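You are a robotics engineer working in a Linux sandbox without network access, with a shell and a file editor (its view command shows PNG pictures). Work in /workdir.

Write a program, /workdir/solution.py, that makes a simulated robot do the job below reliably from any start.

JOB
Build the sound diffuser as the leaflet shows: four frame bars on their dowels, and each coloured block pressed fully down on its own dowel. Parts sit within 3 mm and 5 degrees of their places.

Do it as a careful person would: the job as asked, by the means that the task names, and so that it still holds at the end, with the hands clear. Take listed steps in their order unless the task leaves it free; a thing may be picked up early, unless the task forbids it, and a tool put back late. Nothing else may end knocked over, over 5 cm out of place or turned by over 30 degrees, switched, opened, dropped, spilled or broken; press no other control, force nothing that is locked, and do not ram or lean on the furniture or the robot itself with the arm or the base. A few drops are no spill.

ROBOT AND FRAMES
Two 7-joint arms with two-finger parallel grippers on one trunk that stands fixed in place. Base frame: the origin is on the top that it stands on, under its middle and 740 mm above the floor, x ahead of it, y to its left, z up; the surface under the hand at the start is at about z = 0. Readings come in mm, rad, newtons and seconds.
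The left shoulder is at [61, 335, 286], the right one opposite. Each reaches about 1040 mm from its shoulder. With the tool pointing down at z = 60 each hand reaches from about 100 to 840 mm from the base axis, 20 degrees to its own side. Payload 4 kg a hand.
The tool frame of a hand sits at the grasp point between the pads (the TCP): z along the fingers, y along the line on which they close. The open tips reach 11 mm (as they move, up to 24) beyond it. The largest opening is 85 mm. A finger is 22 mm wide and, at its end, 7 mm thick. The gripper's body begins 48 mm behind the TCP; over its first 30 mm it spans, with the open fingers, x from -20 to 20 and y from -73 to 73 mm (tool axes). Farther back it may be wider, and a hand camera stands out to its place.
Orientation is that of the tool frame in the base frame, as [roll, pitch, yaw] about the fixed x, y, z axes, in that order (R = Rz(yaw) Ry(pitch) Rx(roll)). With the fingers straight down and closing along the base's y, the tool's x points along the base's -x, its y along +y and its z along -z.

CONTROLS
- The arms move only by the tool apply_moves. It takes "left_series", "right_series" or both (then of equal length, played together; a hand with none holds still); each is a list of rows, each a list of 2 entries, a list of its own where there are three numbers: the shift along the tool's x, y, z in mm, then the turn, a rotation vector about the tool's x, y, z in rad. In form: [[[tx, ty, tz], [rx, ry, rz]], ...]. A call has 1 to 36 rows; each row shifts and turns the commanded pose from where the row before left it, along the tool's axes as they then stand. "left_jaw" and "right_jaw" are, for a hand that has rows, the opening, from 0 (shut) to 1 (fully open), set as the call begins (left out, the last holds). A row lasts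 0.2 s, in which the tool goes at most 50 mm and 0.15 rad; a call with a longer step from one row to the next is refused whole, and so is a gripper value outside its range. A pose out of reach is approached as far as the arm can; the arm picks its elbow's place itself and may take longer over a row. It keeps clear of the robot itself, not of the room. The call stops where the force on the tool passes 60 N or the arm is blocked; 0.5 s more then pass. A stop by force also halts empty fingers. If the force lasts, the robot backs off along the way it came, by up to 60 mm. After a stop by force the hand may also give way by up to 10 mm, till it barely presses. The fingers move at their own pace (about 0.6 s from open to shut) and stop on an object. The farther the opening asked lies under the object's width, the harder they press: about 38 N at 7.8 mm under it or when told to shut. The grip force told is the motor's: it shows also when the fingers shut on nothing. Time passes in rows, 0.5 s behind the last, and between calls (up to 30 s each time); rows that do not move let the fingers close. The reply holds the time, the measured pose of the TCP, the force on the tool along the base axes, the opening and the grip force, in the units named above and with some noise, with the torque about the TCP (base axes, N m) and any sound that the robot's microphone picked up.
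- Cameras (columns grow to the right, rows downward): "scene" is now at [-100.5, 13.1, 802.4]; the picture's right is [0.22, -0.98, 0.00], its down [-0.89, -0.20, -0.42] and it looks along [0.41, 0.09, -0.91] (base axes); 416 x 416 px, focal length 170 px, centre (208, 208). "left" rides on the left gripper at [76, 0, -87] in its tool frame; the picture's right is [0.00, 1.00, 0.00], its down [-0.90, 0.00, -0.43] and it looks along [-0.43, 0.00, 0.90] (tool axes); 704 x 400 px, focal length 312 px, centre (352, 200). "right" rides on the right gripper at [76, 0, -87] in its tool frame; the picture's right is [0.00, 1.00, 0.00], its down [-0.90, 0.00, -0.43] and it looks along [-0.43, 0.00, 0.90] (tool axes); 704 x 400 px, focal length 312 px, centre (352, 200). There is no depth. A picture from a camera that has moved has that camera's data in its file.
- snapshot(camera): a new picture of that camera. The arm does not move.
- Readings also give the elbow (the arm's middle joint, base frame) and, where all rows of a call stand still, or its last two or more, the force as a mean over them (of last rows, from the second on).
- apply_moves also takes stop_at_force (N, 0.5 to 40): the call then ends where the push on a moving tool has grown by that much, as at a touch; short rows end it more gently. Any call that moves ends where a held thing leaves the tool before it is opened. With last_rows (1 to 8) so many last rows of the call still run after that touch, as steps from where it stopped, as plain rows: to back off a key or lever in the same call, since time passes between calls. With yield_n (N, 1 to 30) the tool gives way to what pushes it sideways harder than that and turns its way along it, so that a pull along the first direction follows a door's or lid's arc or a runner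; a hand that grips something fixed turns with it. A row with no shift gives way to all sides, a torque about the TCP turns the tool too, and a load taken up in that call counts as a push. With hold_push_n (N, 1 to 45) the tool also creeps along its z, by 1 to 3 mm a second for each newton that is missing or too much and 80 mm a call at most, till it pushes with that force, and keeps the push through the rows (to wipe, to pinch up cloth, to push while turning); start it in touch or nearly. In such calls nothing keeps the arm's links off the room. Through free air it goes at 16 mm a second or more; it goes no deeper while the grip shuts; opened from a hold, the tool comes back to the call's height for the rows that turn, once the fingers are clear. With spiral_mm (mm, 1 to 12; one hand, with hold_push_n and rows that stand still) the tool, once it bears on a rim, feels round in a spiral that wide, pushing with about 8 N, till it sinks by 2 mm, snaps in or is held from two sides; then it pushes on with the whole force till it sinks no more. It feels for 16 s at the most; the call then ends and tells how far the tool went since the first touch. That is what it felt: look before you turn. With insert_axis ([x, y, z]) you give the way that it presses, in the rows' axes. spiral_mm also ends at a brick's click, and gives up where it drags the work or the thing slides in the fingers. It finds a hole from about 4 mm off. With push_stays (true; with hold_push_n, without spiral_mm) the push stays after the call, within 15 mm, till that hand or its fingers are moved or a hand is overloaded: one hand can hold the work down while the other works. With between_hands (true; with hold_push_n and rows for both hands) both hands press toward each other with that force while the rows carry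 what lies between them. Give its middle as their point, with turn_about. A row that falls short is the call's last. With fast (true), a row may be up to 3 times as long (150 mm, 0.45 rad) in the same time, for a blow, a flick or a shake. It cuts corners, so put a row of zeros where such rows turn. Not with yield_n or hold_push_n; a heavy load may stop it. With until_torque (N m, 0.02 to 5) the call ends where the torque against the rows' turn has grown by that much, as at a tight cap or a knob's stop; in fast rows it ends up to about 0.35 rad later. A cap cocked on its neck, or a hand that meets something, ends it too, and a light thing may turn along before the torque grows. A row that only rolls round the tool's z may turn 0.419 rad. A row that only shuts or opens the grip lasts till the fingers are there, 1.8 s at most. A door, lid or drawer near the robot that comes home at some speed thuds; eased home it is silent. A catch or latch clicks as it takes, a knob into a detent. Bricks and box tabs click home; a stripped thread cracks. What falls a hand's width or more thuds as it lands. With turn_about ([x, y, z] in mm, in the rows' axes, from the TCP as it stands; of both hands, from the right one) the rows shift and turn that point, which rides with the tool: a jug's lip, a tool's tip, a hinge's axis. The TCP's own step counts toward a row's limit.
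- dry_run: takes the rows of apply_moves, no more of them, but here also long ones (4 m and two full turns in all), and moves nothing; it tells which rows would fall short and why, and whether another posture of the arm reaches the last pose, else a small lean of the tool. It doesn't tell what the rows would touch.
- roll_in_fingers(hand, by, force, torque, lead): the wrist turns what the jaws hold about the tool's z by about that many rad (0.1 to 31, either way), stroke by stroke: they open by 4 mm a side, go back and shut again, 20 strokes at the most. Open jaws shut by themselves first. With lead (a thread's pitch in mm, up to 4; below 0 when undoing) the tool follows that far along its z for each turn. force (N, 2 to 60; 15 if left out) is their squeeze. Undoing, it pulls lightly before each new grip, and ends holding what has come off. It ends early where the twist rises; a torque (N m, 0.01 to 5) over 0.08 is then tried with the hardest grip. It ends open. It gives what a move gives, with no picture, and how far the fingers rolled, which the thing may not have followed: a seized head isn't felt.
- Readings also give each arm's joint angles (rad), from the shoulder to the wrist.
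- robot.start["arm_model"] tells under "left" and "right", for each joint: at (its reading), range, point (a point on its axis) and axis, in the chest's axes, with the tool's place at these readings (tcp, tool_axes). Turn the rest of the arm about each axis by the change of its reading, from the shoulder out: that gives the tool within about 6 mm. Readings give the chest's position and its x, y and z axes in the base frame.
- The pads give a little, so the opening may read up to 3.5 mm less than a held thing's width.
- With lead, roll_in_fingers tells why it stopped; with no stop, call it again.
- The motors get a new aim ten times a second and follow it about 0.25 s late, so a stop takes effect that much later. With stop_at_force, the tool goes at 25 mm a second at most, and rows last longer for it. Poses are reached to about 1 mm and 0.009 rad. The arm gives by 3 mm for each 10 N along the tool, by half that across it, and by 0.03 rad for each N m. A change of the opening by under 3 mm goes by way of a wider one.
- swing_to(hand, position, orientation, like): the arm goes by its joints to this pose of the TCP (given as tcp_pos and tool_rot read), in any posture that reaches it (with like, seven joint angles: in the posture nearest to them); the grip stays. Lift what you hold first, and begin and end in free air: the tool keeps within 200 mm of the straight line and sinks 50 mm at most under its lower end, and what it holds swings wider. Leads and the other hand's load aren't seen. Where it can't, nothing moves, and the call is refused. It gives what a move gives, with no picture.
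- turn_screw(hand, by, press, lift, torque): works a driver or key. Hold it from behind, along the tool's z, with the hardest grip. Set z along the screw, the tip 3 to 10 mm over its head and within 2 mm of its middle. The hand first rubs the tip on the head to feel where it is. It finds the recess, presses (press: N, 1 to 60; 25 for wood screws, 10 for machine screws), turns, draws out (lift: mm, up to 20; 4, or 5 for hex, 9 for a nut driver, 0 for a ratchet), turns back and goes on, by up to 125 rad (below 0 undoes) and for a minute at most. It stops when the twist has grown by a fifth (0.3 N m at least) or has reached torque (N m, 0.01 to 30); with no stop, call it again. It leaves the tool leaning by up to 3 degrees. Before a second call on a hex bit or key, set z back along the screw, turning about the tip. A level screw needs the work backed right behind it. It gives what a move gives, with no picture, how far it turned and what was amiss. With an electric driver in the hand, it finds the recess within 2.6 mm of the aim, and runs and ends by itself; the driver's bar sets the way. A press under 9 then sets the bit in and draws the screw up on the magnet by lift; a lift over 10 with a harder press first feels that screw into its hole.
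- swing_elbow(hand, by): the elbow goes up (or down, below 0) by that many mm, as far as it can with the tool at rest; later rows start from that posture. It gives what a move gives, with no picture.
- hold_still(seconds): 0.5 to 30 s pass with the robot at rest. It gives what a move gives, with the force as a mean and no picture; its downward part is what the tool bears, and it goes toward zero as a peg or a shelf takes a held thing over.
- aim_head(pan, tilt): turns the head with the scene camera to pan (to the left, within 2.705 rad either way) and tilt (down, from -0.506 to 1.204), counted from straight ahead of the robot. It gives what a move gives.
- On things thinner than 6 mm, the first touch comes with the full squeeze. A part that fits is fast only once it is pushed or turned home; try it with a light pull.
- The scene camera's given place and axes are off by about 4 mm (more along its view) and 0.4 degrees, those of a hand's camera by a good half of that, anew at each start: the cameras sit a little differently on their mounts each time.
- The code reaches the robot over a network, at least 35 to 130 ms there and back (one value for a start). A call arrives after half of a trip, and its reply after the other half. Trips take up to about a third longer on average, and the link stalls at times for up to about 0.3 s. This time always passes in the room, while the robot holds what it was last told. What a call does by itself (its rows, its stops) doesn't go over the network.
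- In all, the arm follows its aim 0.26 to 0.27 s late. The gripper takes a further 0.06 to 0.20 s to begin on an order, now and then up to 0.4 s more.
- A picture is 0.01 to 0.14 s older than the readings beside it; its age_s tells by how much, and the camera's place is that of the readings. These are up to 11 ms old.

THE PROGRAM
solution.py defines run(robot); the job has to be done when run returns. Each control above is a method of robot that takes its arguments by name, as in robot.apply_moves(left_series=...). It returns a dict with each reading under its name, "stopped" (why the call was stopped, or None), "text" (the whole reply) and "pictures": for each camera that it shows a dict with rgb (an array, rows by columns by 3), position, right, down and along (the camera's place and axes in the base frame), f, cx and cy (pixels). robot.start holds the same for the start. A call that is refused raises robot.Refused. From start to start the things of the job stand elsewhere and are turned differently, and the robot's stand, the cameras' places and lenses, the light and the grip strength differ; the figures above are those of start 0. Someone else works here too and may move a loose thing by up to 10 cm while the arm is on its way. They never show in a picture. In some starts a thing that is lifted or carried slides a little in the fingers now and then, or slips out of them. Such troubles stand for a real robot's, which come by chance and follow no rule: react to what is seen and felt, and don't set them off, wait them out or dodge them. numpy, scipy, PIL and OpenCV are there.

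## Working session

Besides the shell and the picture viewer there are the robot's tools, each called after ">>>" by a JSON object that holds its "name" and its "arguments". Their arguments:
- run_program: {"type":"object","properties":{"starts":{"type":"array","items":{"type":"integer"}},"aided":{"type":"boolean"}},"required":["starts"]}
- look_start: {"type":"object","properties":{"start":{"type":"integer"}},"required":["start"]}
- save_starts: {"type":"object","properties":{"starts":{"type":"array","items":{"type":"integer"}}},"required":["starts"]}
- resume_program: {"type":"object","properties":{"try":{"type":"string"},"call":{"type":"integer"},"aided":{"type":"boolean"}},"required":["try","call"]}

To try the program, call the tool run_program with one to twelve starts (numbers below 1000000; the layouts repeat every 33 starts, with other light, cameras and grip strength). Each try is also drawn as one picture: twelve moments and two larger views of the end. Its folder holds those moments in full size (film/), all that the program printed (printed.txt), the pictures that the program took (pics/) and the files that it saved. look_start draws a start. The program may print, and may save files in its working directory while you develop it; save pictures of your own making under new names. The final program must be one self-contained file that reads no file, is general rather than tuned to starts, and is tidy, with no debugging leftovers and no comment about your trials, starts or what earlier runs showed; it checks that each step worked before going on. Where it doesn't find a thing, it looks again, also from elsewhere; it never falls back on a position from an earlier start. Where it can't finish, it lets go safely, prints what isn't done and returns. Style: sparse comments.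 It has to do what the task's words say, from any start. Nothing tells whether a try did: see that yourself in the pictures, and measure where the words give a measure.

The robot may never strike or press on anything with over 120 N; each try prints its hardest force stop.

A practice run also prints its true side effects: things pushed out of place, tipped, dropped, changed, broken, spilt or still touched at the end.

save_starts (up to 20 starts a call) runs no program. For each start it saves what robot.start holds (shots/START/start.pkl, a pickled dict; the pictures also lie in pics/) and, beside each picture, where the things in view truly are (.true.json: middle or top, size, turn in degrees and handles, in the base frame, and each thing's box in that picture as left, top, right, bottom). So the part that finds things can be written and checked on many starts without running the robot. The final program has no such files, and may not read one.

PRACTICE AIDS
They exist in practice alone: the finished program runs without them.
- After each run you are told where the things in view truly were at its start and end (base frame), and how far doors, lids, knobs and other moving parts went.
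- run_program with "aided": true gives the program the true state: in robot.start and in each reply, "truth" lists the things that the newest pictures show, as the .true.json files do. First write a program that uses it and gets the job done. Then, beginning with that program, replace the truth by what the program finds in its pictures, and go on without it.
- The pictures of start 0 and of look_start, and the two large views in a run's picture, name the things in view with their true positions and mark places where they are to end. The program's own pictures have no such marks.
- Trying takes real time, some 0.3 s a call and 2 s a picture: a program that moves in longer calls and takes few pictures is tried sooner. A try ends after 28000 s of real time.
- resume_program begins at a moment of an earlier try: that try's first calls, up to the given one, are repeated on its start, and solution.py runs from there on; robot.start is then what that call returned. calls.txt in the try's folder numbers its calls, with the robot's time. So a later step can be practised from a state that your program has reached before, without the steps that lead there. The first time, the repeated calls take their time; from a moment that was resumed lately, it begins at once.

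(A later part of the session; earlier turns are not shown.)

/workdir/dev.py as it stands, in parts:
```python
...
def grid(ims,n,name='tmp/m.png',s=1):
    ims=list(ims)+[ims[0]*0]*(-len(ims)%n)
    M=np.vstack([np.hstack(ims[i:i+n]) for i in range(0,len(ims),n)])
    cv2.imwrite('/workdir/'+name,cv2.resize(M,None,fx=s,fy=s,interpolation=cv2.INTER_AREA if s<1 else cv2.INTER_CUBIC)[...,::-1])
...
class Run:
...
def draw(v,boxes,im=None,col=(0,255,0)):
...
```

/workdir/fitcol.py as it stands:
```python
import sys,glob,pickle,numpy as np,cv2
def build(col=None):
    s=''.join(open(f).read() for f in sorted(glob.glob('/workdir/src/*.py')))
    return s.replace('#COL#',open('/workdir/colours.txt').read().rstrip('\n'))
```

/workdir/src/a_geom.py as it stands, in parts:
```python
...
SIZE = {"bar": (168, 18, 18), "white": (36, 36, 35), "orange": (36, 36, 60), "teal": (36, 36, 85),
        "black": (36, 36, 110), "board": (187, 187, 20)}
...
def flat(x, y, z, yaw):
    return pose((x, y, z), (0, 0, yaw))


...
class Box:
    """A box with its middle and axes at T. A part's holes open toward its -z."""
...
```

```bash
cd /workdir && cat src/g_job.py; cat mk.py dbg.txt dev.py
```

```text
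SURVEY = ((300, 370, 0, 0), (480, 350, 0, 0), (400, 90, PI, 0), (250, 90, PI, 0.3))
BARE_BOARD = Shape([PLATE], [hole for bar in PLACES[:4] for hole in holes(bar)])
BOARD_FREEDOM = (20, 20, 1.5, 0.004, 0.004, 0.5)


class Bench:
    """What is known about the things on the table, and the ways of looking that keep it up to date."""

    def __init__(self, rig):
        self.rig = rig
        self.board, self.filled, self.loose, self.leaflets, self.overview = None, [], [], [], []

    def built(self):
        return [box.at(self.board @ box.T) for box in assembly(self.filled).boxes]

    def others(self, *parts):
        return [p for p in self.loose if p not in parts]

    def obstacles(self, *parts):
        dowels = [Box(self.board @ pose((x, y, 25)), (7, 7, 10)) for x, y, _ in assembly(self.filled).dowels]
        return ([(box, 1) for box in (TABLE, *self.built(), *dowels)] + [(p, 2.5) for p in self.others(*parts)]
                + [(box, 8) for box in self.leaflets])

    def open_places(self):
        return [i for i in range(len(PLACES)) if i not in self.filled]

    def missing(self):
        known = [p.kind for p in (*self.loose, self.rig.held) if p]
        counts = {kind: sum(PLACES[i].kind == kind for i in self.open_places()) - known.count(kind) for kind in STEPS}
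        return {kind: count for kind, count in counts.items() if count > 0}

    def scan(self, hand):
        self.rig.use(hand)
        side = np.sign(SHOULDER[hand][1])
        views = [self.rig.look_from(pointing(x, 50 + side * y, 420, PI - side * turn, tilt))
                 for x, y, turn, tilt in SURVEY]
        if self.rig.cameras[hand].table is None:
            self.rig.cameras[hand].table = table_colour(views)
        return views

    def calibrate(self):
        """Learns from the bare board how the camera sits on its mount, and which way round the board lies."""
        camera = self.rig.cameras[self.rig.hand]
        views = [self.rig.look_at(self.board[:2, 3], z, turn) for z, turn in ((210, 2.2), (170, 0.7), (210, -0.9))]
        T = refine(self.board, BARE_BOARD, views, reaches=(8, 6, 4, 2.9, 2, 1.5), camera=camera)[0]
        T, margin = orient_board(T, views, ())
        self.board, support, _ = refine(T, assembly([]), views, reaches=(2, 1.5, 1, 1), camera=camera)
        note("calibrated", self.board[:2, 3], math.degrees(yaw_of(self.board)), margin, support, camera.error[:3, 3])  #D
        return views

    def survey(self):
        for hand in HANDS:
            self.overview += self.scan(hand)
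            self.board = find_board(self.overview)
            self.overview += self.calibrate()
        self.leaflets = find_leaflets(self.overview)
        self.loose = find_parts(self.overview, self.missing(), self.built(), self.leaflets)
        note("found", len(self.loose), sorted((round(p.match, 2), p.kind) for p in self.loose)[:3])  #D

    def look_again(self, point):
        """Looks round the point and, if something stays missing, over the whole table."""
        views = [self.rig.look_at(point, 290, turn) for turn in (1.7, 0, -1.7)]
        self.update(views)
        for hand in sorted(HANDS, key=lambda h: h != self.rig.hand):
            if self.missing() and (hand == self.rig.hand or not self.rig.held):
                views += self.scan(hand)
                self.update(views)

    def update(self, views):
        shape = assembly(self.filled)
        T, support, count = refine(self.board, shape, views, self.loose, reaches=(4, 2.9, 2, 1.5))
        if support < 0.7 and (found := find_board(views, self.filled, around(self.board[:2, 3], 260))) is not None:
            fits = [refine(found @ flat(0, 0, 0, k * PI / 2), shape, views) for k in range(4)]
            T, support, count = max((T, support, count), *fits, key=lambda fit: fit[1] * min(fit[2], 300))
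        note("update board", T[:2, 3], math.degrees(yaw_of(T)), support, count)  #D
        if support > 0.6 and count > 100:
            self.board = T
        for part in list(self.loose):
            blockers = self.others(part) + self.built()
            if in_sight(part, views, blockers):
                fitted, match = fit_part(part, views, blockers, rim=0.5)
                part.T = fitted.T
                if match < 0.33:
                    note("gone", part.kind, part.middle, match)  #D
                    self.loose.remove(part)
        found = find_parts(views, self.missing(), self.loose + self.built(), self.leaflets, lying=True)
        note("refound", [(p.kind, p.middle.round(), p.T[2, :3].round(), round(p.match, 2)) for p in found], self.missing())  #D
        self.loose += found

    def track_board(self, view):
        """The board as this picture shows it, which takes in the arm's errors of height and lean."""
        held = self.rig.held
        blockers = self.loose + ([held.at(view.tool @ held.T)] if held else [])
        T, support, count = refine(self.board, assembly(self.filled), [view], blockers, BOARD_FREEDOM,
                                   (5, 4, 2.9, 2, 1.2, 1))
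        note("  board", (inv(self.board) @ T)[:3, 3], math.degrees(yaw_of(inv(self.board) @ T)), support, count)  #D
        if support < 0.6 or count < 40:
            raise Setback("the board is not where it was")
        self.board = flat(*T[:2, 3], 0, yaw_of(T))
        return T

    def track_held(self, view):
        """Measures how the part sits in the fingers, where it may have slid or turned."""
        held, built = self.rig.held, self.built()
        closing = abs(held.T[1, :3]) > 0.7

        def fit(slide, tilt, give, swing):
            guess = view.tool @ pose((0, 0, slide + 12), (0, tilt, 0)) @ pose((0, 0, -12)) @ held.T
            freedom = (*np.where(closing, 1, give), *np.where(closing, swing, 0.008))
            T, support, _ = refine(guess, plain(held), [view], built, freedom, (3, 2, 1.3, 0.9, 0.6))
            return support * (0.7 + 0.3 * colour_match(held.at(T), [view], built)[0]), inv(view.tool) @ T

        match, T = firm = fit(0, 0, 0.7, 0.002)
        free = fit(0, 0, 10, 0.2)
        if match < 0.7:
            guesses = itertools.product((0, 6, 12), (0, 0.1, -0.1, 0.25, -0.25, 0.45, -0.45))
            free = max((fit(*guess, 10, 0.2) for guess in guesses), key=lambda f: f[0] - 0.002 * gap(f[1], T))
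        if free[0] > match + 0.2 or match < 0.7 and free[0] > match + 0.1:
            match, T = free
        change = T @ inv(held.T)  #D
        note("  held", holes(held.at(T)).mean(0) - holes(held).mean(0), Rotation.from_matrix(change[:3, :3]).as_rotvec(degrees=True), firm[0], free[0], math.degrees(angle(free[1], firm[1])), "SLIP" * (T is free[1]))  #D
        if match > 0.4:
            self.rig.held = held.at(T)

    def track_part(self, part, view):
        fitted, match = fit_part(part, [view], self.others(part) + self.built(), (6, 4, 2.5, 1.5, 1), rim=0)
        note("  part", fitted.middle - part.middle, math.degrees(angle(fitted.T, part.T)), match)  #D
        if match < 0.35:
            raise Setback(f"the {part.kind} part is not where it was")
        part.T = fitted.T

    def free_spots(self, part):
        """Bare spots of the table with room round them, as (cost, x, y)."""
        grid = ground_grid(((100, 520), (-400, 500)))
        bare = np.float32(occupancy(self.overview, ["table", *STEPS], (0,), grid) > 0.5)
        room = np.minimum(CELL * ndimage.distance_transform_edt(np.pad(bare, 1))[1:-1, 1:-1] + 20, 110)
        for box in self.others(part) + self.built() + self.leaflets:
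            room = np.minimum(room, np.min([box.distance(grid + (0, 0, z)) for z in (10, 60)], 0))
        room -= 0.05 * np.linalg.norm(grid - (330, 50, 0), axis=-1)
        spots = []
        for _ in range(8):
            cell = np.unravel_index(room.argmax(), room.shape)
            spots.append((max(0, 80 - room[cell]) / 25, *grid[cell][:2]))
            room[np.linalg.norm(grid - grid[cell], axis=-1) < 70] = -100
        return spots


class Job:
    def __init__(self, robot):
        self.rig = Rig(robot)
        self.bench = Bench(self.rig)
        self.banned, self.jams = [], 0

    def board_targets(self, part):
        bench = self.bench
        return [(0, T, i) for i in bench.open_places() if PLACES[i].kind == part.kind
                for T in turns(PLACES[i].at(bench.board @ PLACES[i].T))]

    def table_targets(self, part, flips):
        """Poses on free spots from which the part needs that many flips."""
        targets, obstacles = [], [(box, 8) for box, _ in self.bench.obstacles(part)[1:]]
        for (cost, x, y), stance, yaw in itertools.product(self.bench.free_spots(part), STANCES, np.arange(8) * PI / 4):
            aside = standing(part.kind, stance, x, y, yaw)
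            if flips_needed(aside) == flips and gap(aside.T, part.T) + 99 * (flips < flips_needed(part)) > 50:
                if clearance(aside.surface(15)[0], obstacles) > 0:
                    targets.append((cost, aside.T, None))
        return targets

    def cheapest(self, parts, targets_for):
        costs = {hand: 0.4 * (hand != self.rig.hand) for hand in sorted(HANDS, key=lambda h: h != self.rig.hand)}
        best = None
        for part in parts:
            bound = best.cost - 0.1 if best else math.inf
            best = best_plan(part, targets_for(part), self.bench.obstacles(part), costs, self.banned, bound) or best
        return best

    def choose(self, kind):
        """The next move: a part onto the board, else one to a better spot or stance, else a neighbour aside."""
        parts = [p for p in self.bench.loose if p.kind == kind]
        near = [p for p in self.bench.loose if any(p is not q and q.distance(p.middle) < 110 for q in parts)]
        return (self.cheapest([p for p in parts if flips_needed(p) == 0], self.board_targets)
                or self.cheapest(parts, lambda p: self.table_targets(p, max(0, flips_needed(p) - 1)))
                or self.cheapest(near, lambda p: self.table_targets(p, flips_needed(p))))

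    def choose_drop(self, kind):
        """Where the part that is already in the hand goes."""
        rig = self.rig
        part = rig.held.at(rig.tool @ rig.held.T)
        options = [self.board_targets(part)] * (part.kind == kind and self.jams < 2)
        for targets in options + [self.table_targets(part, flips) for flips in range(3)]:
            if drop := best_drop(rig.hand, rig.held, targets, self.bench.obstacles()):
                return Plan(drop[0], rig.hand, part, rig.tool, 0, *drop[1:])
        return None

    def within_reach(self, plan):
        rig = self.rig
        rig.use(plan.hand)
        first, second = hover(plan.pick, plan.held), hover(plan.drop, plan.held)
        return rig.can_follow([*route(rig.hand, rig.aim, first), plan.pick, first,
                               *route(rig.hand, first, second, plan.held), plan.drop])

    def pick(self, plan):
        rig, bench, part = self.rig, self.bench, plan.part
        rig.travel(hover(plan.pick), opening=grip_width(plan.held) + plan.room)
        bench.track_part(part, rig.look())
        rig.move(raised(level(part.T @ inv(plan.held.T)), 45))
        bench.track_part(part, rig.look())
        grasp = level(part.T @ inv(plan.held.T))
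        rig.move(raised(grasp, 36))
        if not rig.bring((0, 0, 0), grasp[:3, 3], stop_at_force=5):
            raise Setback("the fingers met something on the way down")
        rig.set_jaws(0)
        rig.held = part.at(inv(rig.tool) @ part.T)
        if not rig.holds():
            rig.held = None
            rig.set_jaws(min(85, rig.read("width") + 2 * plan.room))
            raise Setback(f"the fingers did not close on the {part.kind} part")
        rig.held.T = squared(rig.held.T)
        bench.loose.remove(part)
        rig.rise()

    def sight(self, plan):
        """Looks at the held part and the board. Gives the tool pose that seats the part, and the seat."""
        rig, bench, place = self.rig, self.bench, PLACES[plan.place]
        if not rig.holds():
            raise Setback(f"the {place.kind} part slipped out")
        view = rig.look()
        bench.track_held(view)
        seat = carry(bench.track_board(view), holes(place).mean(0))
        target = min(turns(place.at(bench.board @ place.T)), key=lambda T: angle(T, plan.target))
        tool = level(target @ inv(rig.held.T))
        return pose(seat - carry(tool, holes(rig.held).mean(0))) @ tool, seat

    def wiggle(self, twist):
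        """Rubs the part round in a widening circle, bearing on it lightly, so that it finds its way in."""
        start, path = self.rig.aim, []
        for i in range(1, 25):
            radius, turn = min(0.8 + 0.1 * i, 0.9 * (24 - i)), i * PI / 4
            centre = start[:3, 3] + (radius * math.cos(turn), radius * math.sin(turn), -2 - 0.12 * i)
            path.append(pose(centre, (0, 0, twist * radius * math.sin(0.6 * turn))) @ pose(-start[:3, 3]) @ start)
        self.rig.move(*path)

    def lower(self, place, seat):
        """Lowers the part from just over its neighbours and presses it home. Tells whether it sits."""
        rig, foot = self.rig, holes(self.rig.held).mean(0)
        entry, away = way_in(place, self.bench.filled)
        aside = seat + self.bench.board[:3, :3] @ away

        def height():
            return carry(rig.tool, foot)[2] - seat[2]

        for lift in (10, 6, 3):
            rig.bring(foot, aside + (0, 0, entry + lift))
        note("  off", carry(rig.tool, foot) - aside - (0, 0, entry + 3))  #D
        rig.heard = ""
        free = rig.bring(foot, aside + (0, 0, 13), stop_at_force=8)
        if free and away.any():
            rig.bring(foot, seat + (0, 0, 12))
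        for attempt in range(3):
            if free or attempt:
                rig.bring(foot, seat + (0, 0, 3), stop_at_force=9)
            note("  down", height(), rig.heard, rig.read("wrist_force"))  #D
            if height() < 8.5 or "snap" in rig.heard:
                for push in (7, 7, 9):
                    rig.move(raised(rig.aim, rig.measured()[2, 3] - push - rig.aim[2, 3]), step=3)
                    note("  press", height(), rig.heard, rig.read("wrist_force"), rig.read("moment"))  #D
                    if seated := height() < 2.5 and (place.kind == "bar" or "snap" in rig.heard):
                        break
                rig.move(raised(rig.aim, rig.measured()[2, 3] - 0.5 - rig.aim[2, 3]), step=4)
                if seated or "snap" in rig.heard:
                    return True
            if height() > entry + 4 or attempt == 2 or not rig.holds():
                return False
            note("  WIGGLE")  #D
            self.wiggle(0.01 * (place.kind == "bar"))

    def insert(self, plan):
        rig, bench, place = self.rig, self.bench, PLACES[plan.place]
        entry = way_in(place, bench.filled)[0]
        rig.travel(hover(plan.drop, rig.held))
        goal, seat = self.sight(plan)
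        for _ in range(2):
            rig.move(raised(goal, entry + 18))
            goal, seat = self.sight(plan)
            if angle(goal, rig.tool) > 0.009:
                rig.move(raised(goal, entry + 14))
            if self.lower(place, seat):
                break
            rig.move(raised(rig.aim, goal[2, 3] + entry + 10 - rig.aim[2, 3]), step=10)
        else:
            self.jams += 1
            raise Setback(f"the {place.kind} part did not go onto its dowel")
        g2, s2 = self.sight(plan)  #D
        note("  RESID", rig.hand, place.kind, rig.tool[:3, :3].T @ (carry(rig.tool, holes(rig.held).mean(0)) - s2), math.degrees(wrap(heading(g2)[0] - heading(rig.tool)[0])), rig.read("wrist_force"))  #D
        self.release()
        bench.filled.append(plan.place)
        self.jams = 0

    def release(self):
        self.rig.set_jaws(grip_width(self.rig.held) + RELEASE_ROOM)
        self.rig.held = None
        self.rig.rise()

    def set_aside(self, plan):
        rig = self.rig
        rig.travel(hover(plan.drop, rig.held))
        self.bench.track_held(rig.look())
        goal = level(plan.target @ inv(rig.held.T))
        rig.move(raised(goal, 20))
        rig.move(raised(goal, -6), step=3, stop_at_force=3)
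        self.release()
        part = plan.part.at(plan.target)
        self.bench.loose.append(part)
        self.bench.track_part(part, rig.look())
        self.jams = 0

    def advance(self, kind):
        """One move toward the end of the step for this kind."""
        plan = self.choose_drop(kind) if self.rig.held else self.choose(kind)
        if plan is None:
            raise Setback(f"no {kind} part can be taken")
        note("PLAN", plan.part.kind, plan.hand, plan.part.middle.round(), plan.place, plan.target[:3, 3].round(), round(plan.cost, 1), heading(plan.pick), heading(plan.drop), plan.held.middle, plan.room)  #D
        if not self.rig.held:
            if not self.within_reach(plan):
                self.banned.append((plan.hand, plan.pick))
                return
            self.pick(plan)
        if plan.place is None:
            self.set_aside(plan)
        else:
            self.insert(plan)

    def build(self):
        rig, bench = self.rig, self.bench
        rig.begin()
        bench.survey()
        setbacks = 0
        while bench.open_places() and setbacks < 4:
            try:
                self.advance(PLACES[bench.open_places()[0]].kind)
            except Setback as why:
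                note("SETBACK", why)  #D
                print("setback:", why)  #D
                setbacks += 1
                if not rig.holds():
                    rig.held = None
                rig.rise()
                bench.look_again(rig.tool[:3, 3])
        print("placed", len(bench.filled))  #D
        rig.look_at(bench.board[:2, 3], 260, 0)  #D
        rig.park()


def run(robot):
    job = Job(robot)
    try:
        job.build()
    finally:  #D
        dump(job)  #D
import sys,re
from fitcol import build
s=build()
if 'final' in sys.argv: s=''.join(l for l in s.splitlines(True) if not l.rstrip().endswith('#D'))
else: s+=open('/workdir/dbg.txt').read()
open('/workdir/solution.py','w').write(s)
compile(s,'solution.py','exec');print(len(s.splitlines()),'lines')


import pickle
LOG = None
KEPT = []
np.set_printoptions(precision=2, suppress=True, linewidth=200)


def note(*a):
    global LOG
    LOG = LOG or open("log.txt", "w")
    f = lambda x: round(float(x), 2) if isinstance(x, (float, np.floating)) else tuple(f(y) for y in x) if isinstance(x, tuple) else x
    print(*[f(x) for x in a], file=LOG, flush=True)


def trace(rig, path, options):
    r = rig.reading
    ex = {k: v for k, v in r.items() if k not in rig.robot.start and "joints allow" not in k and "mean force" not in k and k not in ("truth", "stops so far")}
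    goal = path[-1] if path else rig.aim
    T = rig.measured()
    note("      mv", r["time"], rig.hand[0], goal[:3, 3].round(1), "e", (T[:3, 3] - goal[:3, 3]).round(1), (1000 * Rotation.from_matrix(T[:3, :3] @ goal[:3, :3].T).as_rotvec()).round(),
         "F", rig.read("wrist_force"), "w", rig.read("width"), "q3", rig.read("joint angles")[2], r["stopped"] or "", ex or "")


def keep(rig, view):
    import sys
    fr = sys._getframe()
    while fr and not isinstance(fr.f_locals.get("self"), (Job, Bench)):
        fr = fr.f_back
    j = fr.f_locals["self"] if fr else None
    j = getattr(j, "bench", j)
    bx = lambda p: p and (p.T.copy(), p.size, p.kind)
    st = j and dict(board=j.board, filled=list(j.filled), loose=[bx(p) for p in j.loose], held=bx(rig.held), leaflets=[bx(p) for p in j.leaflets])
    KEPT.append(dict(jpg=cv2.imencode(".png", view.rgb)[1], given=view.given, f=view.f, hand=rig.hand, state=st,
                     reading={k: v for k, v in rig.reading.items() if k not in ("pictures", "truth")}))
    note("    pic", len(KEPT) - 1)


def dump(job):
    pickle.dump(dict(views=KEPT, model=job.rig.robot.start["arm_model"], cams={h: (c.error, c.table) for h, c in job.rig.cameras.items()}), open("views.pkl", "wb"))
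import sys,glob,pickle,numpy as np,cv2,time
from fitcol import build
open('/workdir/core.py','w').write(build())
from core import *
from col0 import truth
np.set_printoptions(precision=2,suppress=True,linewidth=170)
def load(i):
    D=pickle.load(open(f'/workdir/data/s{i}.pkl','rb'))
    cams={h:Camera(h) for h in HANDS};V=[]
    for p in D['shots']:
        v=View(p,cams[p['hand']],p['state'][p['hand']+'_width'],arm_links(D['start']['arm_model'],p['state']));v.tag=p['tag'];v.hand=p['hand'];V.append(v)
    for h in HANDS:cams[h].table=table_colour([v for v in V if v.hand==h and v.tag=='survey'])
    T=[]
    for t in truth(D):
        k=t['name'].split()[0];k={'frame':'bar','diffuser':'board'}.get(k,k)
        T.append(Box(flat(*t['centre'][:2],SIZE[k][2]/2,np.radians(t['yaw'])),SIZE[k],k))
    return V,cams,T
IDS=[0,1,3,4,10,12,13,15,17,25,26,32]
PAL={'table':(120,110,60),'board':(255,0,255),'bar':(200,40,40),'white':(255,255,255),'orange':(255,160,0),'teal':(0,220,220),'black':(0,0,255)}
def oddsim(v): return (sum(v.odds[k][...,None]*np.array(c) for k,c in PAL.items())*(.35+.65*v.clear[...,None])).astype(np.uint8)
def grid(ims,n,name='tmp/m.png',s=1):
    ims=list(ims)+[ims[0]*0]*(-len(ims)%n)
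    M=np.vstack([np.hstack(ims[i:i+n]) for i in range(0,len(ims),n)])
    cv2.imwrite('/workdir/'+name,cv2.resize(M,None,fx=s,fy=s,interpolation=cv2.INTER_AREA if s<1 else cv2.INTER_CUBIC)[...,::-1])
def fitcolours(sets):
    rng=np.random.default_rng(0);X={k:[] for k in PAL}
    for V,T in sets:
        for v in V:
            lab=np.zeros((400,704),np.uint8);K=list(PAL)
            for t in sorted(T,key=lambda t:-np.linalg.norm(t.middle-v.eye)-1000*(t.kind=='board')):
                m=v.cover([t]).astype(np.uint8);lab[cv2.dilate(m,np.ones((5,5)))>0]=9;lab[cv2.erode(m,np.ones((5,5)))>0]=K.index(t.kind)
            r,u=np.mgrid[:400,:704];d=np.stack([(u-351.5)/v.f,(r-199.5)/v.f,np.ones_like(u)],-1)@v.T[:3,:3].T;P=v.eye-d*(v.eye[2]/d[...,2:])
            by=[t for t in T if t.kind=='board'][0].middle[1]
            lab[(lab==0)&~((P[...,0]>30)&(P[...,0]<460)&(P[...,1]>by-330)&(P[...,1]<by+300))]=9
            lab[v.clear<1]=9;F=log_colour(v.rgb)-v.camera.table
            for j,k in enumerate(K):
                x=F[lab==j]
                if len(x)>50:X[k].append(x[rng.integers(len(x),size=200)])
    out=''
    for k in PAL:
        x=np.vstack(X[k]).astype(float);w=np.ones(len(x))
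        for it in range(30):
            m=w@x/w.sum();C=((x-m).T*w)@(x-m)/w.sum();d2=((x-m)@np.linalg.inv(C)*(x-m)).sum(1);w=10/(7+d2)*(d2<30)
        s=np.sqrt(np.diag(C));R=C/np.outer(s,s);f=lambda a,n:tuple(round(float(q),n) for q in a)
        out+=f'    "{k}": ({f(m,3)}, {f(s,3)}, {f([R[0,1],R[0,2],R[1,2]],2)}),\n'
    open('/workdir/colours.txt','w').write(out);print(out)
class Run:
    def __init__(s,pat):
        s.dir=sorted(glob.glob(f'/workdir/runs/{pat}' if 'start' in pat else f'/workdir/runs/{pat}*'))[-1];s.D=pickle.load(open(s.dir+'/views.pkl','rb'));s.cams={h:Camera(h) for h in HANDS}
        for h,(e,t) in s.D['cams'].items():s.cams[h].error,s.cams[h].table=e,t
        s.n=len(s.D['views'])
    def __getitem__(s,i):
        d=s.D['views'][i];g=d['given']
        p=dict(rgb=cv2.imdecode(d['jpg'],1),f=d['f'],cx=352,cy=200,position=g[:3,3],right=g[:3,0],down=g[:3,1],along=g[:3,2])
        v=View(p,s.cams[d['hand']],d['reading'][d['hand']+'_width'],arm_links(s.D['model'],d['reading']));v.hand=d['hand'];v.reading=d['reading']
        st=d['state'] or s.D['views'][i-1]['state'];v.board,v.filled=st['board'],st['filled'];v.loose=[Box(*b) for b in st['loose']];v.leaflets=[Box(*b) for b in st['leaflets']]
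        v.held=st['held'] and Box(*st['held']);v.load=[v.held.at(v.tool@v.held.T)] if v.held else []
        v.built=[b.at(v.board@b.T) for b in assembly(v.filled).boxes] if v.board is not None else []
        return v
def draw(v,boxes,im=None,col=(0,255,0)):
    im=v.rgb.copy() if im is None else im
    for b in boxes:
        c=b.corners()
        if carry(inv(v.T),c)[:,2].min()<10:continue
        p=np.round((v.project(c)-.5)*8).astype(int)
        for i in range(8):
            for j in(1,2,4):
                if not i&j:cv2.line(im,tuple(p[i]),tuple(p[i|j]),col,1,cv2.LINE_AA,3)
    return im
def rv(T):return 1000*Rotation.from_matrix(T[:3,:3]).as_rotvec()
def showfit(v,T,sh,bl,im=None,reach=1.5):
    im=cv2.resize(v.rgb,None,fx=2,fy=2,interpolation=cv2.INTER_CUBIC) if im is None else im
    p,t,d=sh.edges(T,v,bl);w=carry(T,p);n,o,st,r=find_edges(v,w,t@T[:3,:3].T,d,reach);px=v.project(w)
    for a,b,s_ in zip(px,px+n*o[:,None],st):
        f=lambda a:tuple(np.round((2*a-.5)*8).astype(int))
        cv2.line(im,f(a),f(b),(255,0,0),1,cv2.LINE_AA,3);cv2.circle(im,f(a),8,(0,255,0) if s_>.2 else(0,0,255),-1,cv2.LINE_AA,3)
    return im
```

```bash
cd /workdir && ls runs | tail -8; for r in 013_start0 013_start12 013_start1; do echo == $r; grep -E "RESID|WIGGLE|SLIP|SETBACK|DRY|calibrated|found|gone|update" runs/$r/log.txt | cut -c1-200; done
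```

```text
011_start13
011_start15
011_start17
011_start4
012_start4
013_start0
013_start1
013_start12
== 013_start0
calibrated [220.39  80.11] -88.53 0.97 0.99 [-0.81 -0.6  -3.18]
calibrated [219.27  79.82] -88.66 0.96 0.98 [-0.85  1.93 -2.62]
found 18 [(0.6, 'white'), (0.66, 'white'), (0.69, 'bar')]
  WIGGLE
  RESID right bar [-0.51  0.39  1.29] 0.06 [-2.2, -2.2, 1.0]
  RESID left bar [-0.11  0.58 -0.96] 0.17 [-0.2, -1.5, 0.5]
  RESID left bar [-0.22  0.58  0.39] -0.46 [1.4, 1.4, 3.7]
SETBACK the bar part slipped out
update board [219.96  80.69] -88.55 0.98 1294
refound [('bar', array([ 449., -243.,    9.]), array([0., 0., 1.]), 0.98)] {'bar': 1}
  RESID left bar [ 0.04  0.58 -1.01] -0.12 [0.3, -1.2, 5.2]
  RESID right white [-0.31 -0.42  0.8 ] 0.17 [-0.2, -1.7, -4.9]
  RESID right white [-1.02  0.86  0.33] 0.03 [-2.3, -1.1, 1.7]
  RESID right white [ 0.1  -0.39 -0.49] 0.1 [0.3, 0.1, -0.1]
  RESID right orange [-0.01 -0.18 -0.25] -0.11 [-2.0, -1.2, -2.5]
  held [-0.33 -0.09  4.59] [ 0.07 -0.06 -0.09] 0.71 0.92 0.2 SLIP
  RESID left orange [-0.43  0.26  0.62] -0.0 [0.3, 1.8, 8.8]
  RESID left orange [-0.76 -0.29  0.24] -0.24 [3.2, 1.9, 8.8]
  RESID left orange [-0.3   0.17  0.17] -0.05 [-2.2, 3.1, 11.0]
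  RESID left teal [-0.65 -0.41  0.4 ] -0.07 [-0.9, 0.9, 5.7]
  RESID left teal [-0.63 -0.68  0.75] -0.02 [2.6, 0.5, 1.2]
  WIGGLE
  RESID right teal [-0.59 -0.14  0.09] 0.01 [-3.2, -3.1, 1.2]
  RESID right teal [-1.24  1.38  1.14] -0.23 [-3.6, -3.5, 1.7]
  RESID right black [-0.95  0.2   0.06] -0.39 [-3.3, -3.3, 0.6]
  RESID right black [-0.91  0.48  0.71] 0.16 [-0.4, -0.3, 0.5]
  RESID left black [0.49 0.26 0.27] 0.12 [-0.6, 2.7, 1.3]
== 013_start12
calibrated [285.17 172.75] 178.12 0.94 1.0 [ 0.36 -1.39 -6.32]
calibrated [286.38 172.67] 177.95 0.99 0.98 [ 1.97 -1.91 -2.89]
found 17 [(0.53, 'white'), (0.6, 'black'), (0.64, 'white')]
  RESID right bar [ 0.72  0.69 -2.63] 0.16 [0.0, -0.9, -0.3]
  RESID right bar [-0.94 -0.24 -0.52] -0.04 [1.1, -2.7, -0.8]
  RESID left bar [ 0.05  1.13 -1.83] -0.1 [1.1, 1.3, 5.1]
  RESID left bar [-0.58  0.09  0.36] -0.13 [0.9, 3.4, 7.1]
  RESID left white [-0.18  0.21 -0.13] -0.14 [-0.6, 0.4, 8.6]
  RESID right white [-0.77 -0.15  0.01] -0.03 [0.7, -0.8, 1.2]
SETBACK no white part can be taken
update board [285.87 172.84] 177.78 0.85 1437
refound [] {'white': 1}
update board [286.05 172.8 ] 177.84 0.77 2599
refound [] {'white': 1}
update board [285.84 172.83] 177.89 0.8 3933
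refound [('white', array([187., 461.,  18.]), array([0., 0., 1.]), 0.51)] {'white': 1}
  RESID left white [-0.68  0.39  0.18] 0.31 [-2.9, -1.0, 3.7]
  RESID left orange [ 0.19 -0.62 -0.25] 0.44 [-0.3, 1.2, 2.7]
  RESID left orange [-0.16 -0.01  0.42] 0.38 [0.3, 0.3, 0.4]
  RESID left orange [-0.25 -0.22  0.77] 0.29 [1.5, 0.5, 1.2]
  RESID right orange [-0.94  0.34  0.75] 0.34 [2.9, 2.4, -0.5]
  RESID right teal [-0.48  0.64  0.08] 0.35 [-2.4, -3.9, 0.8]
  RESID right teal [-0.57 -0.12 -0.12] 0.15 [0.2, 0.4, 0.5]
  RESID left teal [-0.6  -0.07  1.04] 0.2 [-2.5, -1.0, 0.2]
  RESID left teal [-0.2   0.07  0.59] 0.36 [-1.3, -0.1, 0.4]
  RESID left black [0.09 0.53 0.04] 0.43 [0.1, 1.0, 0.4]
  RESID left black [-0.86  0.05  0.63] 0.22 [-3.0, -2.4, -0.3]
  RESID left black [-0.73 -0.31  0.9 ] 0.03 [2.3, 2.4, 2.6]
== 013_start1
calibrated [330.05 220.74] -85.21 0.95 0.99 [0.35 3.88 0.26]
calibrated [328.76 219.7 ] -85.55 0.98 0.98 [-3.06 -2.17  3.63]
found 18 [(0.62, 'black'), (0.63, 'white'), (0.69, 'teal')]
  WIGGLE
  RESID right bar [-0.99  0.09  0.26] -0.04 [0.2, 0.4, 0.7]
  WIGGLE
  RESID left bar [ 1.39 -0.33 -0.26] 0.33 [-0.7, 0.7, 1.2]
  RESID left bar [1.13 0.59 2.65] 0.18 [-0.8, 0.9, 4.2]
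  WIGGLE
  RESID right bar [-0.82  0.23  0.05] -0.05 [0.3, -3.3, 0.2]
  held [-0.68  0.41 -0.27] [-0.11 -2.02  0.13] 0.79 0.99 1.98 SLIP
  RESID right white [-1.01  0.47  0.67] 0.39 [-0.2, -0.9, -2.5]
  held [-1.57  0.02  1.95] [ 0.07  0.88 -0.13] 0.64 0.83 0.86 SLIP
  RESID left white [-0.28 -0.    1.43] -0.01 [0.0, 0.0, 0.8]
  held [-1.08  0.11 -0.14] [-0.01 -0.9   0.01] 0.67 0.87 0.89 SLIP
  RESID left white [-1.13 -0.3   0.32] -0.24 [-0.7, 1.7, 0.6]
  RESID left orange [-0.74 -0.11 -0.27] 0.09 [-0.2, 0.6, 3.1]
  RESID right orange [-0.54  0.23  0.24] 0.16 [-1.7, -4.0, 2.1]
  RESID right orange [-0.13  0.03  0.04] 0.02 [-0.6, -0.8, 2.5]
  RESID right orange [-1.38 -0.32  1.27] 0.46 [0.7, -0.9, -5.2]
  RESID right teal [-0.51 -0.14  0.58] 0.26 [-0.4, -1.1, 1.9]
  RESID right teal [-0.81  0.19  0.27] -0.1 [-2.5, -4.3, 3.9]
  WIGGLE
  RESID left teal [-0.2  -0.11  0.51] 0.02 [-3.3, 1.7, -1.6]
  RESID left teal [-0.38 -0.53  0.25] 0.19 [2.4, -1.6, -5.4]
  RESID left black [-1.34  0.34  0.95] 0.21 [-1.7, 2.2, -2.9]
  RESID left black [-1.05  0.13  0.65] 0.29 [-1.9, 2.7, -5.3]
  RESID left black [-0.9   0.02  1.32] 0.42 [-1.6, -1.1, -2.4]
```

```bash
cd /workdir && grep -n -B32 -A22 "SETBACK" runs/013_start0/log.txt | cut -c1-260; ls runs/013_start0 runs/013_start0/film
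```

```text
155-  part [-0.73  0.22  0.  ] 0.22 0.93
156-      mv 200.6 l [464.3 367.6  77.1] e [-1.4 -0.8 -0.2] [-1. -0. 10.] F [-0.4, 0.2, 0.2] w 33.9 q3 0.12  
157-    pic 30
158-  part [-0.16 -0.03  0.  ] 0.06 0.96
159-      mv 201.5 l [464.1 367.6  68.1] e [-0.7  0.4 -0.7] [-1. -1.  9.] F [0.3, 1.0, -0.1] w 33.9 q3 0.12  
160-      mv 203.6 l [464.1 367.1  33.2] e [-1.1  0.2 -1.3] [-1. -3.  9.] F [0.2, 0.4, 0.7] w 33.9 q3 0.11  
161-      mv 205.4 l [464.1 367.1  33.2] e [-1.3  0.2 -1.6] [-1. -3.  9.] F [-1.6, 0.4, 0.8] w 18.0 q3 0.11  
162-      mv 206.4 l [464.1 367.1  47.2] e [-0.8  0.5 -0.9] [-1. -3.  9.] F [-0.1, 0.1, -0.3] w 18.0 q3 0.11  
163-      mv 207.8 l [464.1 367.1 173.3] e [-1.2  0.1 -0.4] [-1. -5.  9.] F [0.3, 0.0, 0.5] w 18.0 q3 0.12  
164-      mv 215.7 l [ 370.8 -241.   173.3] e [3.4 0.3 1. ] [1. 1. 2.] F [-0.1, 0.9, 0.8] w 18.0 q3 -0.37  
165-    pic 31
166-  held [-0.3  -0.64  0.16] [0.11 0.02 0.41] 0.96 0.96 0.5 
167-      mv 218.1 l [ 370.9 -240.9   51.3] e [ 3.8 -1.3 -0.3] [ 1. -2.  9.] F [-0.1, 0.8, 0.0] w 18.0 q3 -0.3  
168-      mv 220.6 l [ 370.9 -240.9   25.3] e [ 3.3 -1.   6.5] [-1. -2.  8.] F [0.1, 0.6, 0.7] w 18.0 q3 -0.28 stopped in row 9 (left hand): the force on the tool changed by as much as was asked; the commanded pose now lies on the row's line, as far along as t
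169-      mv 222.4 l [ 370.9 -240.9   31.8] e [ 3.4 -1.   0. ] [-1. -2.  8.] F [0.7, -0.4, 0.1] w 23.7 q3 -0.28  
170-      mv 223.4 l [ 370.9 -240.9   45.8] e [ 2.7 -1.1 -0.3] [-1. -2.  8.] F [-0.8, 0.1, 0.4] w 23.7 q3 -0.29  
171-      mv 224.9 l [ 370.9 -240.9  167.2] e [ 2.3 -0.4 -0. ] [-1.  0.  8.] F [-0.8, -0.2, -0.7] w 23.7 q3 -0.36  
172-    pic 32
173-  part [ 3.91 -0.46  0.  ] 0.08 0.95
174-PLAN bar left [ 449. -241.    9.] 3 [231.  -4.  29.] 2.2 (-3.14, 0.15) (0.02, 0.15) [12.26 -0.   25.64] 16.0
175-      mv 232.6 l [ 433.  -241.5  166.1] e [ 2.5 -1.   0.7] [-2. -0.  5.] F [-0.3, 0.0, -0.4] w 34.0 q3 0.07  
176-    pic 33
177-  part [-0.16  0.64  0.  ] 0.25 0.96
178-      mv 234.0 l [ 432.8 -240.9   77.5] e [ 2.2 -0.1  0.3] [1. 0. 8.] F [0.1, 0.3, -0.1] w 34.0 q3 0.07  
179-    pic 34
180-  part [ 0.06 -0.6   0.  ] 0.1 0.98
181-      mv 235.0 l [ 432.9 -241.5   68.5] e [ 2.9 -0.9  1. ] [-2. -2.  4.] F [1.0, -0.1, 0.4] w 34.0 q3 0.07  
182-      mv 237.1 l [ 429.  -240.9   32.3] e [ 2.5 -0.1 -1. ] [-1. -0.  5.] F [0.1, 1.0, 0.0] w 34.0 q3 0.07  
183-      mv 238.7 l [ 429.  -240.9   32.3] e [ 2.6 -0.3 -0.3] [-1. -0.  5.] F [-0.3, 0.1, 0.0] w 18.0 q3 0.07  
184-      mv 239.8 l [ 429.  -240.9   46.3] e [ 2.7 -0.7 -0.5] [-2. -0.  4.] F [-0.1, -0.1, -0.5] w 11.9 q3 0.07  
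185-      mv 240.9 l [ 429.  -240.9  173.2] e [  3.7  -2.3 -85.9] [-11.  -7.   5.] F [0.3, 0.8, 1.8] w 0.0 q3 0.07 stopped in row 3 (left hand): the held thing left the tool; the commanded pose is now the measured one {'stopped in row 3 (left hand)': 'the held
186-      mv 247.9 l [246.6  -3.2 173.2] e [-0.6  1.8 -1.8] [ 8.  4. -1.] F [0.5, -0.3, 0.4] w 0.0 q3 -0.75  
187:SETBACK the bar part slipped out
188-      mv 250.3 l [246.9  -1.2 290. ] e [-0.6  0.2 -0.7] [3. 2. 1.] F [0.3, 0.1, -0.4] w 85.0 q3 -0.72  
189-    pic 35
190-      mv 254.7 l [246.9  -1.2 290. ] e [ 0.3  0.1 -1.4] [ 5.  3. -1.] F [-0.1, 0.4, -0.6] w 85.0 q3 -0.43  
191-    pic 36
192-      mv 259.0 l [246.9  -1.2 290. ] e [ 0.6  0.4 -1. ] [ 4.  1. -0.] F [0.6, -0.4, 0.9] w 85.0 q3 -0.18  
193-    pic 37
194-update board [219.96  80.69] -88.55 0.98 1294
195-refound [('bar', array([ 449., -243.,    9.]), array([0., 0., 1.]), 0.98)] {'bar': 1}
196-PLAN bar left [ 449. -243.    9.] 3 [231.  -3.  29.] 2.2 (0.02, -0.15) (-3.12, -0.15) [-12.26   0.    25.64] 16.0
197-      mv 267.8 l [ 432.8 -243.6  166.1] e [-0.4  0.4 -2.7] [ 8.  2. -3.] F [-0.3, 0.2, -0.9] w 33.8 q3 -0.7  
198-    pic 38
199-  part [1.   1.24 0.  ] 0.1 0.93
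200-      mv 269.4 l [ 433.8 -242.4   77.5] e [-1.   0.8 -3.1] [ 6.  2. -5.] F [0.1, 1.3, -0.1] w 33.8 q3 -0.69  
201-    pic 39
202-  part [-0.4  -0.43  0.  ] 0.15 0.97
203-      mv 270.4 l [ 433.4 -242.8   68.5] e [-0.2  1.1 -2.9] [8. 0. 1.] F [0.3, 0.2, -0.2] w 33.8 q3 -0.69  
204-      mv 272.3 l [ 432.6 -243.9   35.8] e [-1.   1.6 -2.9] [7. 2. 1.] F [-0.2, 0.0, 0.3] w 33.8 q3 -0.67  
205-      mv 273.9 l [ 432.6 -243.9   35.8] e [-1.1  1.7 -3.1] [8. 0. 1.] F [0.0, 0.0, -1.1] w 18.2 q3 -0.67  
206-      mv 274.9 l [ 432.6 -243.9   49.8] e [-1.   1.3 -2.9] [7. 2. 1.] F [1.0, -0.3, -0.9] w 18.2 q3 -0.67  
207-      mv 276.4 l [ 432.6 -243.9  174.4] e [-0.3  0.8 -2.3] [8. 3. 1.] F [0.1, -0.5, -1.1] w 18.2 q3 -0.7  
208-      mv 283.0 l [247.1  -2.9 174.4] e [-0.1  1.1 -2.1] [ 8.  2. -3.] F [0.5, 0.0, 0.2] w 18.2 q3 -0.26  
209-    pic 40
runs/013_start0:
calls.txt
film
film.png
log.txt
pics
printed.txt
solution.py
views.pkl

runs/013_start0/film:
00_0s.png
01_33s.png
02_75s.png
03_98s.png
04_140s.png
05_180s.png
06_268s.png
07_337s.png
08_471s.png
09_586s.png
10_770s.png
11_817s.png
```

View /workdir/runs/013_start0/film.png

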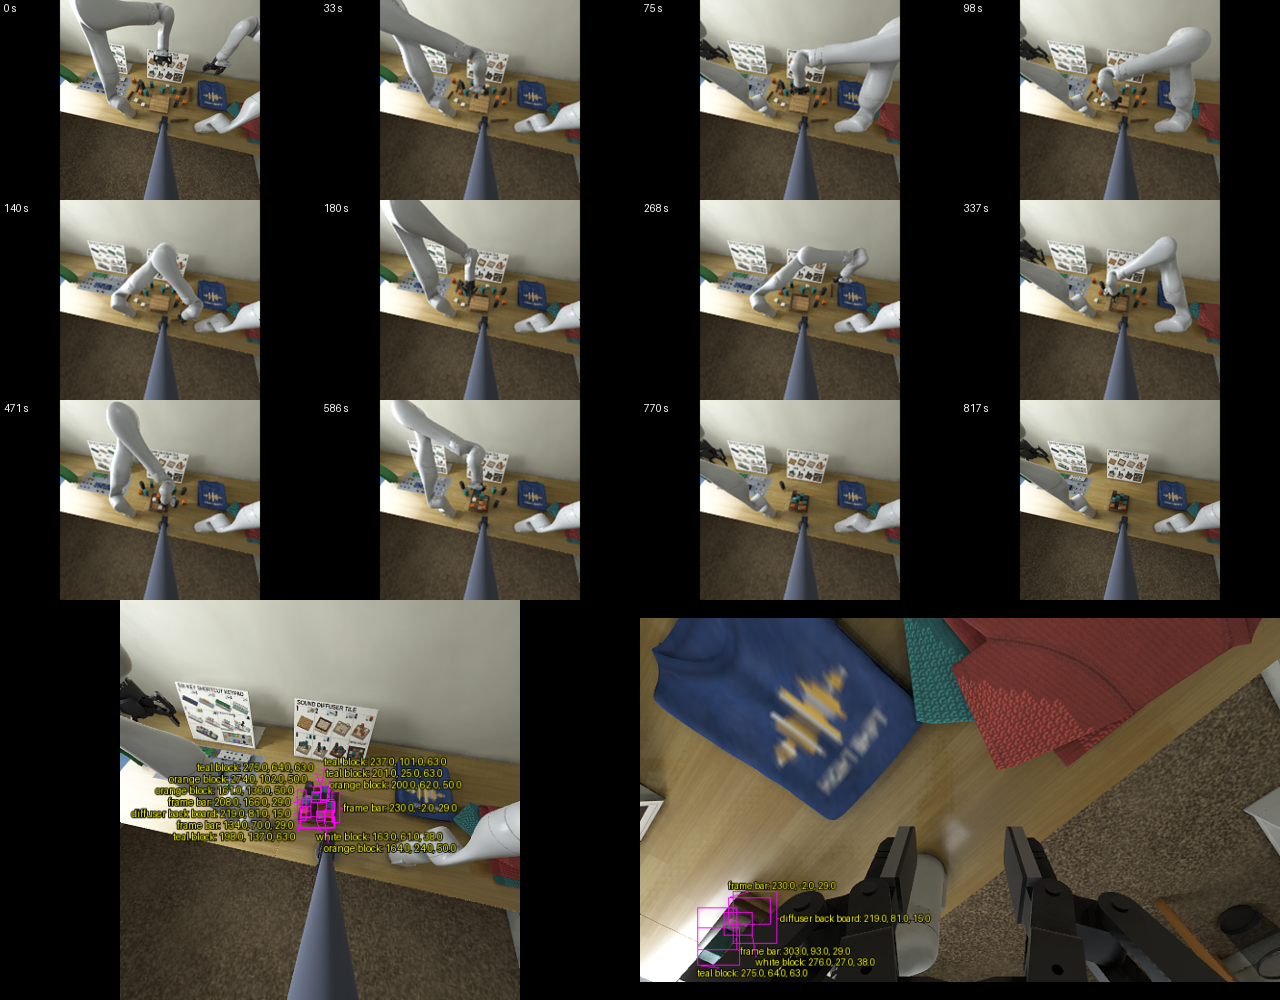

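```bash
cd /workdir && cat > t7.py <<'E'
from dev import *
R=Run('013_start0')
ims=[]
for i in (32,34,35,38):
    v=R[i];ims.append(draw(v,v.loose))
R=Run('013_start12')
for i in (0,1,2,3):
    v=R[i];ims.append(draw(v,[Box(flat(187,461,17.5,0),SIZE['white'])]))
grid(ims,2)
E
python t7.py
```

```text
(no output)
```

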